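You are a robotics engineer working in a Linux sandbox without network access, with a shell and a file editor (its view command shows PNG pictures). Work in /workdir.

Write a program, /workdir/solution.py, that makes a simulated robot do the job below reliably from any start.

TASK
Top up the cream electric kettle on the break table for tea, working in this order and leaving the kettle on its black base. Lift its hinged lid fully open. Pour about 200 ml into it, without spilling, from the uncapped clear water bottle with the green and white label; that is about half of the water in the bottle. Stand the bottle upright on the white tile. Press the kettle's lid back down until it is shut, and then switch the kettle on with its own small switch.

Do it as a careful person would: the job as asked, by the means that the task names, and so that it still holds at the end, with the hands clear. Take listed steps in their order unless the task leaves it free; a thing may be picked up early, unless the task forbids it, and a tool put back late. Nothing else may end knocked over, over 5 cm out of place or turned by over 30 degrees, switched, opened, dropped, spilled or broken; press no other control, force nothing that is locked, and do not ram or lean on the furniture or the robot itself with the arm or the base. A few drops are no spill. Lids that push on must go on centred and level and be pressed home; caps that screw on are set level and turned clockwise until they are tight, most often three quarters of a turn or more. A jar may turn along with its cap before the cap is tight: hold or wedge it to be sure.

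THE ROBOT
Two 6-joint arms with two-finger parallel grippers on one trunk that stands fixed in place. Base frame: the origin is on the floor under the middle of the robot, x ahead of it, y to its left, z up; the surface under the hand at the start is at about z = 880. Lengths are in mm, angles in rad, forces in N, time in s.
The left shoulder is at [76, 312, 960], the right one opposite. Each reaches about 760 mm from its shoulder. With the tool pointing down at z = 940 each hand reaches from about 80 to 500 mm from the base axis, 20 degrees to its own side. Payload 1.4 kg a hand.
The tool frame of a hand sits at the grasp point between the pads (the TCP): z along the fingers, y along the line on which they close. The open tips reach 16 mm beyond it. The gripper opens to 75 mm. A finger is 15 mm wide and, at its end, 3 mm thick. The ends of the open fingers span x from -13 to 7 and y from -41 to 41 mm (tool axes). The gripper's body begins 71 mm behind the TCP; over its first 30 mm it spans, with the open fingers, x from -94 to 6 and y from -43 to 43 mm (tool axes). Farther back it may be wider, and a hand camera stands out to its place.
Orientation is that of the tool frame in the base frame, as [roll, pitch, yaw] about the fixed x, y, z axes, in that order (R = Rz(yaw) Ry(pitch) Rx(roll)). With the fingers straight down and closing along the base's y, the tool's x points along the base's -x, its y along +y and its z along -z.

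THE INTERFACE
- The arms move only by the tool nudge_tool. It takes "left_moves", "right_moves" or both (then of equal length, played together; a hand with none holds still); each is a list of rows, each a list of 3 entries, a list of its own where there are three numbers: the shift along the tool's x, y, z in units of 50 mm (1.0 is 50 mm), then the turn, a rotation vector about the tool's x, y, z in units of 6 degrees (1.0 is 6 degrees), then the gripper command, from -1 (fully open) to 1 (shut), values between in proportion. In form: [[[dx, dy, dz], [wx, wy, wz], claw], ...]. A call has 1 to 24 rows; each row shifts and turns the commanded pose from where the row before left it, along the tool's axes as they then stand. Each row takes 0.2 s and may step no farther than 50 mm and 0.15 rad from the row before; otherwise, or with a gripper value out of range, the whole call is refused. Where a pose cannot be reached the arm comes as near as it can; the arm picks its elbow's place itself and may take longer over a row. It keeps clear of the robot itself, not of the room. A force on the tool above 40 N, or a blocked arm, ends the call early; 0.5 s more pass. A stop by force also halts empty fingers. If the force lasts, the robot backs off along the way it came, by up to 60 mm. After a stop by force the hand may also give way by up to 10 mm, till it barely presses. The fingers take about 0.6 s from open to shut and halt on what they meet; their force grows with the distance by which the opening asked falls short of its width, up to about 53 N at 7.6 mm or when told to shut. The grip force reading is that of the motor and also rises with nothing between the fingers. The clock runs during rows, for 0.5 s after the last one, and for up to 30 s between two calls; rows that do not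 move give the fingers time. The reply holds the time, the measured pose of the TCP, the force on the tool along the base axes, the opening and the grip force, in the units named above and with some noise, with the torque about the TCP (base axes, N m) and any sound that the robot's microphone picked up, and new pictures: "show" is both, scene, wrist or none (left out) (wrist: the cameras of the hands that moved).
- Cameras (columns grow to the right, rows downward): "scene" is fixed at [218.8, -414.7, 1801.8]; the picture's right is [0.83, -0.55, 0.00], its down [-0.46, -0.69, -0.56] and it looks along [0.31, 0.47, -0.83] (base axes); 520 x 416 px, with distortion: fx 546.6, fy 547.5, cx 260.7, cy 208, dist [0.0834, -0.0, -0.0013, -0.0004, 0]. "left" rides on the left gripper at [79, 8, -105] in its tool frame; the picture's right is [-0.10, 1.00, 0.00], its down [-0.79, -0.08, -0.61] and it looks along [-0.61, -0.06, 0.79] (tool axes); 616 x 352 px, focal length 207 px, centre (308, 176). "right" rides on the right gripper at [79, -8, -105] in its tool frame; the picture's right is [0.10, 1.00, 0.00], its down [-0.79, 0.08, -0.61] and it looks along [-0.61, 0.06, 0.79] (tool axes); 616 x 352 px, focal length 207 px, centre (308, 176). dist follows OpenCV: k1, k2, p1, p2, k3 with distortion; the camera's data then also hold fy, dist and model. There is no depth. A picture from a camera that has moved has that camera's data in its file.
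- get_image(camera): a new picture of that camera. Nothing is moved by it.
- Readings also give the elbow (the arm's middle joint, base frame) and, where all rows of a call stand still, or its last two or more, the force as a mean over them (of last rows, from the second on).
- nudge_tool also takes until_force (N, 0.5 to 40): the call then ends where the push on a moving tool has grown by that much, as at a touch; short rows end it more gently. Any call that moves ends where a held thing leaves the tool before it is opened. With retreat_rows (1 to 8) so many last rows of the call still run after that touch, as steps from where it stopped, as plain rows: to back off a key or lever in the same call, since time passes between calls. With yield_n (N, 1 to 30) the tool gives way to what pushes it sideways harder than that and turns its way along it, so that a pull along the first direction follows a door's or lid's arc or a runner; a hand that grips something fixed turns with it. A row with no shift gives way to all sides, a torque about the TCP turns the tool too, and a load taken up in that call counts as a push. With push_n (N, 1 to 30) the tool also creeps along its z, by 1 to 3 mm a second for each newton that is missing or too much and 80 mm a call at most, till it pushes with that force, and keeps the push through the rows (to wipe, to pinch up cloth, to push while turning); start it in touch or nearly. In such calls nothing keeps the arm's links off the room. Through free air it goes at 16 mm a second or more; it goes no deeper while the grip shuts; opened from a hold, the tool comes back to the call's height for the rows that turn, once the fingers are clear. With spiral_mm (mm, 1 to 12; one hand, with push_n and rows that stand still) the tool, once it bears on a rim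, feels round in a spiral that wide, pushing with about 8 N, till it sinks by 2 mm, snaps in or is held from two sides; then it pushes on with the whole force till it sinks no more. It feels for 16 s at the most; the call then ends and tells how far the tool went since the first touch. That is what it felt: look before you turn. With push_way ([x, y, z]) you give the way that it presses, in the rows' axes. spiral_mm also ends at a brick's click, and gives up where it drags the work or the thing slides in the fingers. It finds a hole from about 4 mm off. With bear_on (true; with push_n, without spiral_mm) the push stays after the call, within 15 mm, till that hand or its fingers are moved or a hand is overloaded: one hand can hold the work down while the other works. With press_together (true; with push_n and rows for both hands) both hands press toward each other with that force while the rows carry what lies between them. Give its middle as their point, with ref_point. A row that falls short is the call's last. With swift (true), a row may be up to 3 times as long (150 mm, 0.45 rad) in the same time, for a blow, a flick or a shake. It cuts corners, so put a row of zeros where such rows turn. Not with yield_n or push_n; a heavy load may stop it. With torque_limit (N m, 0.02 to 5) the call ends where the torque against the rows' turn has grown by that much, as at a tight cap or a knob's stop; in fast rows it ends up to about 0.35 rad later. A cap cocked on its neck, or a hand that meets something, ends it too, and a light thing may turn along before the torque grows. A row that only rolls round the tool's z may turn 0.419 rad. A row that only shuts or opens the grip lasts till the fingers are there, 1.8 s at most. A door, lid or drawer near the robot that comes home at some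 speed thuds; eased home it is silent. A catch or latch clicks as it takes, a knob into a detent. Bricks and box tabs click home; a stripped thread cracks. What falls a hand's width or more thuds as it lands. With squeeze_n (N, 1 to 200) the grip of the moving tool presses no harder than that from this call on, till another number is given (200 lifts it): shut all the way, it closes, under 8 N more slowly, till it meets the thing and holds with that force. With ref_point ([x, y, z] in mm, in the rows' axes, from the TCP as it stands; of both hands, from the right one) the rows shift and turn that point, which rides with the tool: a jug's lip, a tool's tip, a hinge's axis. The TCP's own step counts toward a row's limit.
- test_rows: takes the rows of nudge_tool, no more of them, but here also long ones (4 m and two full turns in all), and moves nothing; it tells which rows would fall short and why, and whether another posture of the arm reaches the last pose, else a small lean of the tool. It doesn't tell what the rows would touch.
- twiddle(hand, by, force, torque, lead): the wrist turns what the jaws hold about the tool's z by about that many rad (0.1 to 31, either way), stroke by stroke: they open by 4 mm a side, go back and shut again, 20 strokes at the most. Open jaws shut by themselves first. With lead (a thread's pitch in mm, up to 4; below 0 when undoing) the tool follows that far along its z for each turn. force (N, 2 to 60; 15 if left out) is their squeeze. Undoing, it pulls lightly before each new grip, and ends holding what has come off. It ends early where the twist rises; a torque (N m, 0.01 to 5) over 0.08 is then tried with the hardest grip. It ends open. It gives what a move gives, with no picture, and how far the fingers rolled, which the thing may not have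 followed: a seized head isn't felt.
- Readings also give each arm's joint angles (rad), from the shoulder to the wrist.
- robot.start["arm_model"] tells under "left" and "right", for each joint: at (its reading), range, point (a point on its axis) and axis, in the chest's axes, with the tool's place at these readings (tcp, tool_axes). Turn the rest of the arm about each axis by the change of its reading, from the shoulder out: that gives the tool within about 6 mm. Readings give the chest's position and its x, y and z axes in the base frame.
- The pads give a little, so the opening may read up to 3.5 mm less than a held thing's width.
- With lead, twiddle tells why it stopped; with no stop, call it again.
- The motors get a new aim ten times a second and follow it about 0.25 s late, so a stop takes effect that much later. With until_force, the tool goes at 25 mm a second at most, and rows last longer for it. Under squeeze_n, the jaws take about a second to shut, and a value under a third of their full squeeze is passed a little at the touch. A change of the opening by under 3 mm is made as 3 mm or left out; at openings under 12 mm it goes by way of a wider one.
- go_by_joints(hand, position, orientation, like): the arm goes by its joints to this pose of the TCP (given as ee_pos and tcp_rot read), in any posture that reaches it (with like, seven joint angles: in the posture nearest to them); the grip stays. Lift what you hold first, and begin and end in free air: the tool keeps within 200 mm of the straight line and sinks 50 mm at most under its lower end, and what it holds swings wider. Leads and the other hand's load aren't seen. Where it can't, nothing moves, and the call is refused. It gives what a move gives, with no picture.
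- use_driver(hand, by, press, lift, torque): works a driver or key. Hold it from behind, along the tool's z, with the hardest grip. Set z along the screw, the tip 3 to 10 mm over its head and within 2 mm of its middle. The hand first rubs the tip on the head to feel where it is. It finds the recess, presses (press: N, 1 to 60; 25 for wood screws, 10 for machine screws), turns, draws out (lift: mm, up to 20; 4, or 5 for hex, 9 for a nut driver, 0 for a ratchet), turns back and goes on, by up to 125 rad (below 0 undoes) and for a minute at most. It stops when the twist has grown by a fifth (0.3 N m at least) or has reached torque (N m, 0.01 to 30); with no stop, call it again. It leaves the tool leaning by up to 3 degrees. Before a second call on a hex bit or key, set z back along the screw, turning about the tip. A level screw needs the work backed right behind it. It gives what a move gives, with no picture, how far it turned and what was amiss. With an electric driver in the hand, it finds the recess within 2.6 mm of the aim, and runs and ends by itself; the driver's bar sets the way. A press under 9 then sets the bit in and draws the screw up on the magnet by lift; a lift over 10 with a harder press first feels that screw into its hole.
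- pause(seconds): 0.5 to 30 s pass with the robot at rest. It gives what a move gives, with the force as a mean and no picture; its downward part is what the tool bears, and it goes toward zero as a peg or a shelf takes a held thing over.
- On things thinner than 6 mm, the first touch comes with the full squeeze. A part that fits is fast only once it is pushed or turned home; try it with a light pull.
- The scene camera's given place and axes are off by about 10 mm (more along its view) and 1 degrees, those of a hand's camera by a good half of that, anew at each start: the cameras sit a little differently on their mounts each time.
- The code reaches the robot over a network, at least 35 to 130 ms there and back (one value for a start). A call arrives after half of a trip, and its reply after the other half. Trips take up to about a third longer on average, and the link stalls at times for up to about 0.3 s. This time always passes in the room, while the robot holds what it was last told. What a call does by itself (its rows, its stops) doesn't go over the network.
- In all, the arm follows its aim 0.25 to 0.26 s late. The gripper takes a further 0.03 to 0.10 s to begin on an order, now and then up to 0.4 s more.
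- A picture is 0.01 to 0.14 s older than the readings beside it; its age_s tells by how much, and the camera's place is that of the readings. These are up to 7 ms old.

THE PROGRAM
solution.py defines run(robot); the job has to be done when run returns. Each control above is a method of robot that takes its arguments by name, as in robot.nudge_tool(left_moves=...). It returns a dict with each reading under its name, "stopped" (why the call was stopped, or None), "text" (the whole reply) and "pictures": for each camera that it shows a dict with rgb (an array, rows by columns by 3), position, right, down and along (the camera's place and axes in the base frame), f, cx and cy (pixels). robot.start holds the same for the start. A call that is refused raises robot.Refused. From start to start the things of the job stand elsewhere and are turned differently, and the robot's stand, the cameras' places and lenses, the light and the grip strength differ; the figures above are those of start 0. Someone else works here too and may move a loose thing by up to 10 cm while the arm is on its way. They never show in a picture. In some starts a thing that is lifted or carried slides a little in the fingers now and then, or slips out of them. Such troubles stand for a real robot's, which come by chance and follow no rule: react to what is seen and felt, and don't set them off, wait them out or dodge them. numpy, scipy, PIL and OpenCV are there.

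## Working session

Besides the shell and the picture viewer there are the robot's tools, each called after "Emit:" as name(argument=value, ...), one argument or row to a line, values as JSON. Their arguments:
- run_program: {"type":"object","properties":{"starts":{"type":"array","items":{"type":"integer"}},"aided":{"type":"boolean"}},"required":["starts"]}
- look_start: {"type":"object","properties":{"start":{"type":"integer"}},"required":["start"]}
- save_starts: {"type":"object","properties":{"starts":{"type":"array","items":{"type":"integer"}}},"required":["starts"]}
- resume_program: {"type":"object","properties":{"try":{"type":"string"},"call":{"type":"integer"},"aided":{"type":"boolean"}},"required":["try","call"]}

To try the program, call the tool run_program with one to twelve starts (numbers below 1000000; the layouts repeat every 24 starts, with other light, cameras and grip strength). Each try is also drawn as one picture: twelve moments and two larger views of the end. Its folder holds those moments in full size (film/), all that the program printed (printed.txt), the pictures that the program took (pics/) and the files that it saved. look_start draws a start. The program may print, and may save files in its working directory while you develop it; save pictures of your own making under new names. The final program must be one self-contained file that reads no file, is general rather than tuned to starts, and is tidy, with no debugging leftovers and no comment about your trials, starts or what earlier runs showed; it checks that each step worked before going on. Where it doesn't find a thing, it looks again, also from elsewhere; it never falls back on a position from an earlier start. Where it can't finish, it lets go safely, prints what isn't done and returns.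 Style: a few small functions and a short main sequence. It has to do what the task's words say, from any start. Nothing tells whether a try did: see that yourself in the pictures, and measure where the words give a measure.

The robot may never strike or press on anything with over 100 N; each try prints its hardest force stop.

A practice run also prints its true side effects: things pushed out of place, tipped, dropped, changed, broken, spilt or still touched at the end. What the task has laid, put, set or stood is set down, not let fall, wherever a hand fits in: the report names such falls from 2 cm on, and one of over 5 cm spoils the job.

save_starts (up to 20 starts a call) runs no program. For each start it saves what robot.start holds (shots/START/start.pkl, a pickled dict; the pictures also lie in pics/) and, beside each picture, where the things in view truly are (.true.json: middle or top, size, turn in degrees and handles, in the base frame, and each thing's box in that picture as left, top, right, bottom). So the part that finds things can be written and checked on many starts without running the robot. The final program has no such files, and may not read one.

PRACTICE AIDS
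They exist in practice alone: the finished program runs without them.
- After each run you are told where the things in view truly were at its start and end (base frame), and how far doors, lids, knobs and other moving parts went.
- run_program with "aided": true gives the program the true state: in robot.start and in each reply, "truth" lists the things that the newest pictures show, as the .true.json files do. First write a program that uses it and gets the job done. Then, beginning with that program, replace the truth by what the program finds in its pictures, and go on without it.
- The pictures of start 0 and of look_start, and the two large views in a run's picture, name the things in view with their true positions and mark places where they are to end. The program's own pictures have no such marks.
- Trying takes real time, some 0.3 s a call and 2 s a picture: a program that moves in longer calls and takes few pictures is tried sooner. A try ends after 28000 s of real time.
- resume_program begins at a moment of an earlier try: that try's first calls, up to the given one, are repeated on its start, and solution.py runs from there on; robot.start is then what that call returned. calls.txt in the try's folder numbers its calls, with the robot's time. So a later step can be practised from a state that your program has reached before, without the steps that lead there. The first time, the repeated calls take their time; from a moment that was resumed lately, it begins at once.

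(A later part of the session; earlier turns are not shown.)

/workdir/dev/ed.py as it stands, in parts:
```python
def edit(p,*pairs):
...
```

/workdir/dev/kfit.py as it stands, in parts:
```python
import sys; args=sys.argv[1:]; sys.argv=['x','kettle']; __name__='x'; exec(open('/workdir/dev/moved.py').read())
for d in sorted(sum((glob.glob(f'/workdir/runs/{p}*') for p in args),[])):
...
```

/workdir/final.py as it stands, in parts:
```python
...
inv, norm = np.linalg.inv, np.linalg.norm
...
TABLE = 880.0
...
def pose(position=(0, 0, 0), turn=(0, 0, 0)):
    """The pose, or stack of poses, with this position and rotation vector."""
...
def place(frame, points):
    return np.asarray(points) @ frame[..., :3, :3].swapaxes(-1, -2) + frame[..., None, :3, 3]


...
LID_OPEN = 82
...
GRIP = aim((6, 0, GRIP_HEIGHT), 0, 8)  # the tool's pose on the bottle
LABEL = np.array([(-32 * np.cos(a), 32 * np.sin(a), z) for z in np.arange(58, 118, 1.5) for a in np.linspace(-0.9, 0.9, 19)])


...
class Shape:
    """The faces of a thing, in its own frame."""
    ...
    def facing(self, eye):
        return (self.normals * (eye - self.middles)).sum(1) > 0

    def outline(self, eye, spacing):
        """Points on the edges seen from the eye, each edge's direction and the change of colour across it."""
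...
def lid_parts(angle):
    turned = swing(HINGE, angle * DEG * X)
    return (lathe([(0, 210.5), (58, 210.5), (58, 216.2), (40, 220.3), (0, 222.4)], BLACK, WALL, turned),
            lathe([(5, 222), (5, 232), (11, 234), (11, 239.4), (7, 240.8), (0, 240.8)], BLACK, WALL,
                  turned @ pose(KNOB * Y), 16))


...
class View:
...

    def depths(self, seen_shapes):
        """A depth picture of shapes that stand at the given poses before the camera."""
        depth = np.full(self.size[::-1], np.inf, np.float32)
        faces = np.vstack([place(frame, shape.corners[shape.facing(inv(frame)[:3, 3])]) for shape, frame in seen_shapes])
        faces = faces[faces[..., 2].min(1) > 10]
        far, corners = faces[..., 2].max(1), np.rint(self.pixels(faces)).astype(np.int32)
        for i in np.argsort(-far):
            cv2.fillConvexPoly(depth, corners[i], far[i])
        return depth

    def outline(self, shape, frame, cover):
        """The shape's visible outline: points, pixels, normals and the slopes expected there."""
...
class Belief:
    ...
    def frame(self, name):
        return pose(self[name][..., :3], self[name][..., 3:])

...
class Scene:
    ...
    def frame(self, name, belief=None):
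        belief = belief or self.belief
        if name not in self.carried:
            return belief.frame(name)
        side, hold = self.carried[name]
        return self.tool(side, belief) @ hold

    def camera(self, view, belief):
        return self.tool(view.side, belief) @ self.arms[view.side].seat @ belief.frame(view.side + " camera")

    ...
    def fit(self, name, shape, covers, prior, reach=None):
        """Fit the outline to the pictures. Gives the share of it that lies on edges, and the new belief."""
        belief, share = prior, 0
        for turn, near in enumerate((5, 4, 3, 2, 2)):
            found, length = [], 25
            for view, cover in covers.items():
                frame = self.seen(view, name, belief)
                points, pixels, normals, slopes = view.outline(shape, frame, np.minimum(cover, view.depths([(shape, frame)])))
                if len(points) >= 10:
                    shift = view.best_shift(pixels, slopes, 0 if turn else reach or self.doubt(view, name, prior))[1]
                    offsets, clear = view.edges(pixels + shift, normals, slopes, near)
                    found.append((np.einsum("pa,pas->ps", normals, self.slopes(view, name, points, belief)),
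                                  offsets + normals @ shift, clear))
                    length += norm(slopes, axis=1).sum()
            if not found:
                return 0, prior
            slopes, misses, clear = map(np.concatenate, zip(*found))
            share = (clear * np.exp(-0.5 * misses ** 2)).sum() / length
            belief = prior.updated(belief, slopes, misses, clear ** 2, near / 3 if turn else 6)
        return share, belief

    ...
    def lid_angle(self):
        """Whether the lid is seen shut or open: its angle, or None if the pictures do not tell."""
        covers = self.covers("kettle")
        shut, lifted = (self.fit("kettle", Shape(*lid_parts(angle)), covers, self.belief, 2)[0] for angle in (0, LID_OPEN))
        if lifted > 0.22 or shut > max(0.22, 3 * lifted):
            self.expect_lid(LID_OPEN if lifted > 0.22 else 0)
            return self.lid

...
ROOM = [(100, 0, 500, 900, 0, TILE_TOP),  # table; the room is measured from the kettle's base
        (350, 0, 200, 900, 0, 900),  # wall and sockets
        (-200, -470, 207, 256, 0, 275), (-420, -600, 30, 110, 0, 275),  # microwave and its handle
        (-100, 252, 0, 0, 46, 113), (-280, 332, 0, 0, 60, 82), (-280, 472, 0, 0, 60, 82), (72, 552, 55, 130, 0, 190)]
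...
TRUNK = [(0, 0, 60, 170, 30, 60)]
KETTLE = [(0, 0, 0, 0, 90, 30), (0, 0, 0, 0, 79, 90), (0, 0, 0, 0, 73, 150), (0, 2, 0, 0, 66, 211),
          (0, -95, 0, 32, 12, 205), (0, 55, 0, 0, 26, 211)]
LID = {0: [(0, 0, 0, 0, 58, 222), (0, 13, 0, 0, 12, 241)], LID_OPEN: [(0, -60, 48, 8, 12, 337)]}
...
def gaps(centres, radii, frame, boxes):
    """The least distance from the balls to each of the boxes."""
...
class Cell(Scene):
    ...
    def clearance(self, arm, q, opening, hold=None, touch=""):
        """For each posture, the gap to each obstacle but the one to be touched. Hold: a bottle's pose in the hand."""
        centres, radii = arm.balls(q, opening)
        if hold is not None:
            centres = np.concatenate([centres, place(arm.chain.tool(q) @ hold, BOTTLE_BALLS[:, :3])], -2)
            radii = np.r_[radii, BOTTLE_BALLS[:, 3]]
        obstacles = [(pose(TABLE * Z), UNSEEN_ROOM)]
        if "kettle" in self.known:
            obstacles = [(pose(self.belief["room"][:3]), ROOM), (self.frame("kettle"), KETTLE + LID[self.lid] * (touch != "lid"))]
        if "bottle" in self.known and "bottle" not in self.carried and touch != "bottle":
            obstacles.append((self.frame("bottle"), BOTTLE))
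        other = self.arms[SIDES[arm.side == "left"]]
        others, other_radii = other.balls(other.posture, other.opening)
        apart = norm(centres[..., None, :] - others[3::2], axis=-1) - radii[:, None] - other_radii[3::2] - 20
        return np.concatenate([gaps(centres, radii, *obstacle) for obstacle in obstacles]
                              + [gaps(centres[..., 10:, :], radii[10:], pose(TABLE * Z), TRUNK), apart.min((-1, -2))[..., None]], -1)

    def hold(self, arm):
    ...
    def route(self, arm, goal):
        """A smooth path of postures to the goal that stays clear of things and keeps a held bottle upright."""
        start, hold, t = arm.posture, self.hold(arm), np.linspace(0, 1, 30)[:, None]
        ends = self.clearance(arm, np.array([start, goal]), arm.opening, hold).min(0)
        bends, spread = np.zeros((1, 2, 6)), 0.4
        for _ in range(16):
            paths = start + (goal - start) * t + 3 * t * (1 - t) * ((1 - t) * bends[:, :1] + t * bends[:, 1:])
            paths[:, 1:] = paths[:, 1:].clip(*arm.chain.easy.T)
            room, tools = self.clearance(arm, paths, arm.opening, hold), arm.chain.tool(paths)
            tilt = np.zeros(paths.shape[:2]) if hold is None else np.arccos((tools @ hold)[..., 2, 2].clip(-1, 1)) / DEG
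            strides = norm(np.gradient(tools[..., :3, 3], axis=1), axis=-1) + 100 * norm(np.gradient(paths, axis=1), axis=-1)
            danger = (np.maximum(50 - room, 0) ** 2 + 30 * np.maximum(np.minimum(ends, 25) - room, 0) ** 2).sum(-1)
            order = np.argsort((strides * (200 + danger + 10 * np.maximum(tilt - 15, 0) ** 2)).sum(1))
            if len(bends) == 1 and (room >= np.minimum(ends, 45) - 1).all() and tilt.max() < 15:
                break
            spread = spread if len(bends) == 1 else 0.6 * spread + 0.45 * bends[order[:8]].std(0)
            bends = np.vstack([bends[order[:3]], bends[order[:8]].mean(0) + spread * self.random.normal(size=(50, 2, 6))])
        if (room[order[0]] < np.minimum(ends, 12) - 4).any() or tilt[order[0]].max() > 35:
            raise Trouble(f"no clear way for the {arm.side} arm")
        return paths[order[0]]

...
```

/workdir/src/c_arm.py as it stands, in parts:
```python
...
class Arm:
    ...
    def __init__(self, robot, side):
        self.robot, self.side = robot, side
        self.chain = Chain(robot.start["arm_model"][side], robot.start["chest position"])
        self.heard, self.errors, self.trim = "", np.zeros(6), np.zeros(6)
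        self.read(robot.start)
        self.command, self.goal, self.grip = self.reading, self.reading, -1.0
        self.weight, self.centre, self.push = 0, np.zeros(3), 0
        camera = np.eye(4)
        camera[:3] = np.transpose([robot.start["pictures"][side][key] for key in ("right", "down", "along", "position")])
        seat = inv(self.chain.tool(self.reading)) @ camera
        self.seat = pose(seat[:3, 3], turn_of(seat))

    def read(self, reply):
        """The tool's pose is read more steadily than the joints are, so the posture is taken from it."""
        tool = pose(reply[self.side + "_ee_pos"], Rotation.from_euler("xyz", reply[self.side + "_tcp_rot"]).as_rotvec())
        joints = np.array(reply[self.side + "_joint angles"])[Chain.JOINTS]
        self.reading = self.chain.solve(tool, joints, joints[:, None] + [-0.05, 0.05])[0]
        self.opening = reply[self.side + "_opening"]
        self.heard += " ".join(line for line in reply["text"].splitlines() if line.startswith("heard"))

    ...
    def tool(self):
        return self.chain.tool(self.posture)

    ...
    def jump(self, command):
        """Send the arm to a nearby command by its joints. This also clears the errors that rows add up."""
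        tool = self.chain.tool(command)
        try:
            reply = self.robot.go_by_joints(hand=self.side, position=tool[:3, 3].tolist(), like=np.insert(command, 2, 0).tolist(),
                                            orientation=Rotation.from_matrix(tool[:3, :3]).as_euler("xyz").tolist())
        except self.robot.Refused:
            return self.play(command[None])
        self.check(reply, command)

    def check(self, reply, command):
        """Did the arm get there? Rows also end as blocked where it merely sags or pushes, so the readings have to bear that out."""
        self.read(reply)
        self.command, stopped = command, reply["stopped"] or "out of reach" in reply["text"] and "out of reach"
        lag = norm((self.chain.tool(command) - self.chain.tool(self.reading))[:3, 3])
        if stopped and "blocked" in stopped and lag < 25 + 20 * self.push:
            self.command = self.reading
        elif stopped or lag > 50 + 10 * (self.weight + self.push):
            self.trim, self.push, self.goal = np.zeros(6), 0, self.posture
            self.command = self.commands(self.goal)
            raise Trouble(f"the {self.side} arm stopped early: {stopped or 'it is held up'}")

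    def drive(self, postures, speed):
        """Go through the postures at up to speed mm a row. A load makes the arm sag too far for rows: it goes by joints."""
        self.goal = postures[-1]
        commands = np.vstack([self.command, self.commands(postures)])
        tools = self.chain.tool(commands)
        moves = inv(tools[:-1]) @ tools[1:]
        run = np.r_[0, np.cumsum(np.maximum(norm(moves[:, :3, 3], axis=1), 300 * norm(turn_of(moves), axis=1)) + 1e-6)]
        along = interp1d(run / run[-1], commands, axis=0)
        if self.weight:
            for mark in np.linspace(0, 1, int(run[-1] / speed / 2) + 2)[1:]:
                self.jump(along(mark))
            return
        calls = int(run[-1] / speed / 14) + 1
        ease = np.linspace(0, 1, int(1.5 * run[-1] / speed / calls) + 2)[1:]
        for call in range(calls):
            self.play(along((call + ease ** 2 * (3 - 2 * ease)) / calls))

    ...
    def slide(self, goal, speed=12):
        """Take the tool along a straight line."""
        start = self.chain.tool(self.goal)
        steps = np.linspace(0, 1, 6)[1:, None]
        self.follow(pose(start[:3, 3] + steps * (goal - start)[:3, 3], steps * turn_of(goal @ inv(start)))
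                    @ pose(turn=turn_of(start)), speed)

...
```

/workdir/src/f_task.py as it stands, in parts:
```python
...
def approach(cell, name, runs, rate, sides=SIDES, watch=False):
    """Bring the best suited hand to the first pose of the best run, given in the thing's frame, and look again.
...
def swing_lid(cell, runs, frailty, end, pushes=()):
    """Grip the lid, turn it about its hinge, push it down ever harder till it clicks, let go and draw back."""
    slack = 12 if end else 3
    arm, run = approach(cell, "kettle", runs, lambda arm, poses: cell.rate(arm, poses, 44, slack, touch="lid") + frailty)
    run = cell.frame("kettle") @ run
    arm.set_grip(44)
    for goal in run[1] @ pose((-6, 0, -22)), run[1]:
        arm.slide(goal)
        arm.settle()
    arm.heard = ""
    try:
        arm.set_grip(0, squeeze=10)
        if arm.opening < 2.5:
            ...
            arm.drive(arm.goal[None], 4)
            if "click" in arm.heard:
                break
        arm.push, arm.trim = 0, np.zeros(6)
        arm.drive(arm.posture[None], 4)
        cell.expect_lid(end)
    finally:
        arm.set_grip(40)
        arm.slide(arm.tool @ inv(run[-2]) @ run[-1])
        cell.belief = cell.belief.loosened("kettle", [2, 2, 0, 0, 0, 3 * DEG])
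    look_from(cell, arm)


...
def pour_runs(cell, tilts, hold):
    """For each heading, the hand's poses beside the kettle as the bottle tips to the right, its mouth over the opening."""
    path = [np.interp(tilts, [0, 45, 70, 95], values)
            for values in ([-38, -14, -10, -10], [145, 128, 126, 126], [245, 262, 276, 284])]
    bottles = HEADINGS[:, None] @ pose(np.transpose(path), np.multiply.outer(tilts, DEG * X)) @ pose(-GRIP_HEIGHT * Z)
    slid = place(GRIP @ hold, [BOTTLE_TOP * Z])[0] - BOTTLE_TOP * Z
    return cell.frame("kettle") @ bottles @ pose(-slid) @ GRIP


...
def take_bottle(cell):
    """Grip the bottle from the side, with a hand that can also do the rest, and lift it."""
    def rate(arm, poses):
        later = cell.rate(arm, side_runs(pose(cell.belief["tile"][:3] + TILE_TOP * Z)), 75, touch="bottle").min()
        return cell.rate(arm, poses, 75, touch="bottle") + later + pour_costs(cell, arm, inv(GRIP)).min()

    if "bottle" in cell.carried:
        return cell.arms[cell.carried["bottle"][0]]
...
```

```bash
cd /workdir; cp -r src dev/src_023; cat > /tmp/e.py <<'EOF'
import sys; sys.path.insert(0,'/workdir/dev')
from ed import edit
edit('b_shapes.py',
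 ("LABEL = np.array([(-32 * np.cos(a), 32 * np.sin(a), z) for z in np.arange(58, 118, 1.5) for a in np.linspace(-0.9, 0.9, 19)])",
  "LABEL = np.array([(-32 * np.cos(a), 32 * np.sin(a), z)\n                  for z in np.arange(58, 118, 1.5) for a in np.linspace(-0.9, 0.9, 19)])"))
edit('c_arm.py',
 ('''        camera = np.eye(4)
        camera[:3] = np.transpose([robot.start["pictures"][side][key] for key in ("right", "down", "along", "position")])
''','''        camera, picture = np.eye(4), robot.start["pictures"][side]
        camera[:3] = np.transpose([picture[key] for key in ("right", "down", "along", "position")])
'''),
 ('''        tool = self.chain.tool(command)
        try:
            reply = self.robot.go_by_joints(hand=self.side, position=tool[:3, 3].tolist(), like=np.insert(command, 2, 0).tolist(),
                                            orientation=Rotation.from_matrix(tool[:3, :3]).as_euler("xyz").tolist())
''','''        tool = self.chain.tool(command)
        try:
            reply = self.robot.go_by_joints(hand=self.side, position=tool[:3, 3].tolist(),
                                            orientation=Rotation.from_matrix(tool[:3, :3]).as_euler("xyz").tolist(),
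                                            like=np.insert(command, 2, 0).tolist())
'''),
 ('"""Did the arm get there? Rows also end as blocked where it merely sags or pushes, so the readings have to bear that out."""',
  '"""Did the arm get there? Rows also end as blocked where it merely sags or pushes, so the lag decides."""'),
 ('"""Go through the postures at up to speed mm a row. A load makes the arm sag too far for rows: it goes by joints."""',
  '"""Go through the postures at up to speed mm a row. A loaded arm sags too far for rows: it goes by joints."""'))
edit('d_see.py',
 ('''        faces = np.vstack([place(frame, shape.corners[shape.facing(inv(frame)[:3, 3])]) for shape, frame in seen_shapes])
''','''        faces = np.vstack([place(frame, shape.corners[shape.facing(inv(frame)[:3, 3])]) for shape, frame in shapes])
'''),
 ('def depths(self, seen_shapes):','def depths(self, shapes):'),
 ('''                points, pixels, normals, slopes = view.outline(shape, frame, np.minimum(cover, view.depths([(shape, frame)])))
''','''                cover = np.minimum(cover, view.depths([(shape, frame)]))
                points, pixels, normals, slopes = view.outline(shape, frame, cover)
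'''),
 ('''        shut, lifted = (self.fit("kettle", Shape(*lid_parts(angle)), covers, self.belief, 2)[0] for angle in (0, LID_OPEN))
''','''        shut, lifted = (self.fit("kettle", Shape(*lid_parts(angle)), covers, self.belief, 2)[0]
                        for angle in (0, LID_OPEN))
'''))
edit('e_plan.py',
 ('''            obstacles = [(pose(self.belief["room"][:3]), ROOM), (self.frame("kettle"), KETTLE + LID[self.lid] * (touch != "lid"))]
''','''            lid = [] if touch == "lid" else LID[self.lid]
            obstacles = [(pose(self.belief["room"][:3]), ROOM), (self.frame("kettle"), KETTLE + lid)]
'''),
 ('''        return np.concatenate([gaps(centres, radii, *obstacle) for obstacle in obstacles]
                              + [gaps(centres[..., 10:, :], radii[10:], pose(TABLE * Z), TRUNK), apart.min((-1, -2))[..., None]], -1)
''','''        own = [gaps(centres[..., 10:, :], radii[10:], pose(TABLE * Z), TRUNK), apart.min((-1, -2))[..., None]]
        return np.concatenate([gaps(centres, radii, *obstacle) for obstacle in obstacles] + own, -1)
'''),
 ('''            strides = norm(np.gradient(tools[..., :3, 3], axis=1), axis=-1) + 100 * norm(np.gradient(paths, axis=1), axis=-1)
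''','''            strides = sum(norm(np.gradient(track, axis=1), axis=-1) for track in (tools[..., :3, 3], 100 * paths))
'''),
 ('''            bends = np.vstack([bends[order[:3]], bends[order[:8]].mean(0) + spread * self.random.normal(size=(50, 2, 6))])
''','''            fresh = bends[order[:8]].mean(0) + spread * self.random.normal(size=(50, 2, 6))
            bends = np.vstack([bends[order[:3]], fresh])
'''))
edit('f_task.py',
 ('''    slack = 12 if end else 3
    arm, run = approach(cell, "kettle", runs, lambda arm, poses: cell.rate(arm, poses, 44, slack, touch="lid") + frailty)
''','''    def rate(arm, poses):
        return cell.rate(arm, poses, 44, slack=12 if end else 3, touch="lid") + frailty

    arm, run = approach(cell, "kettle", runs, rate)
'''),
 ("arm.slide(arm.tool @ inv(run[-2]) @ run[-1])","arm.slide(pose(10 * Z) @ arm.tool @ inv(run[-2]) @ run[-1])"),
 ('"""For each heading, the hand\'s poses beside the kettle as the bottle tips to the right, its mouth over the opening."""',
  '"""For each heading, the hand\'s poses as the bottle tips to the right with its mouth over the kettle."""'))
EOF
python /tmp/e.py && sh build.sh; awk 'length>120 {print FILENAME": "FNR": "length}' final.py; python -m pyflakes final.py 2>&1 | head; python -c "import ast;ast.parse(open('final.py').read())"; wc -l final.py
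```

```text
python3.13: No module named pyflakes
1175 final.py
```

```bash
cd /workdir; cp final.py solution.py; md5sum solution.py
```

```text
c4c4ac0ac11edbf51b7c90656003f269  solution.py
```

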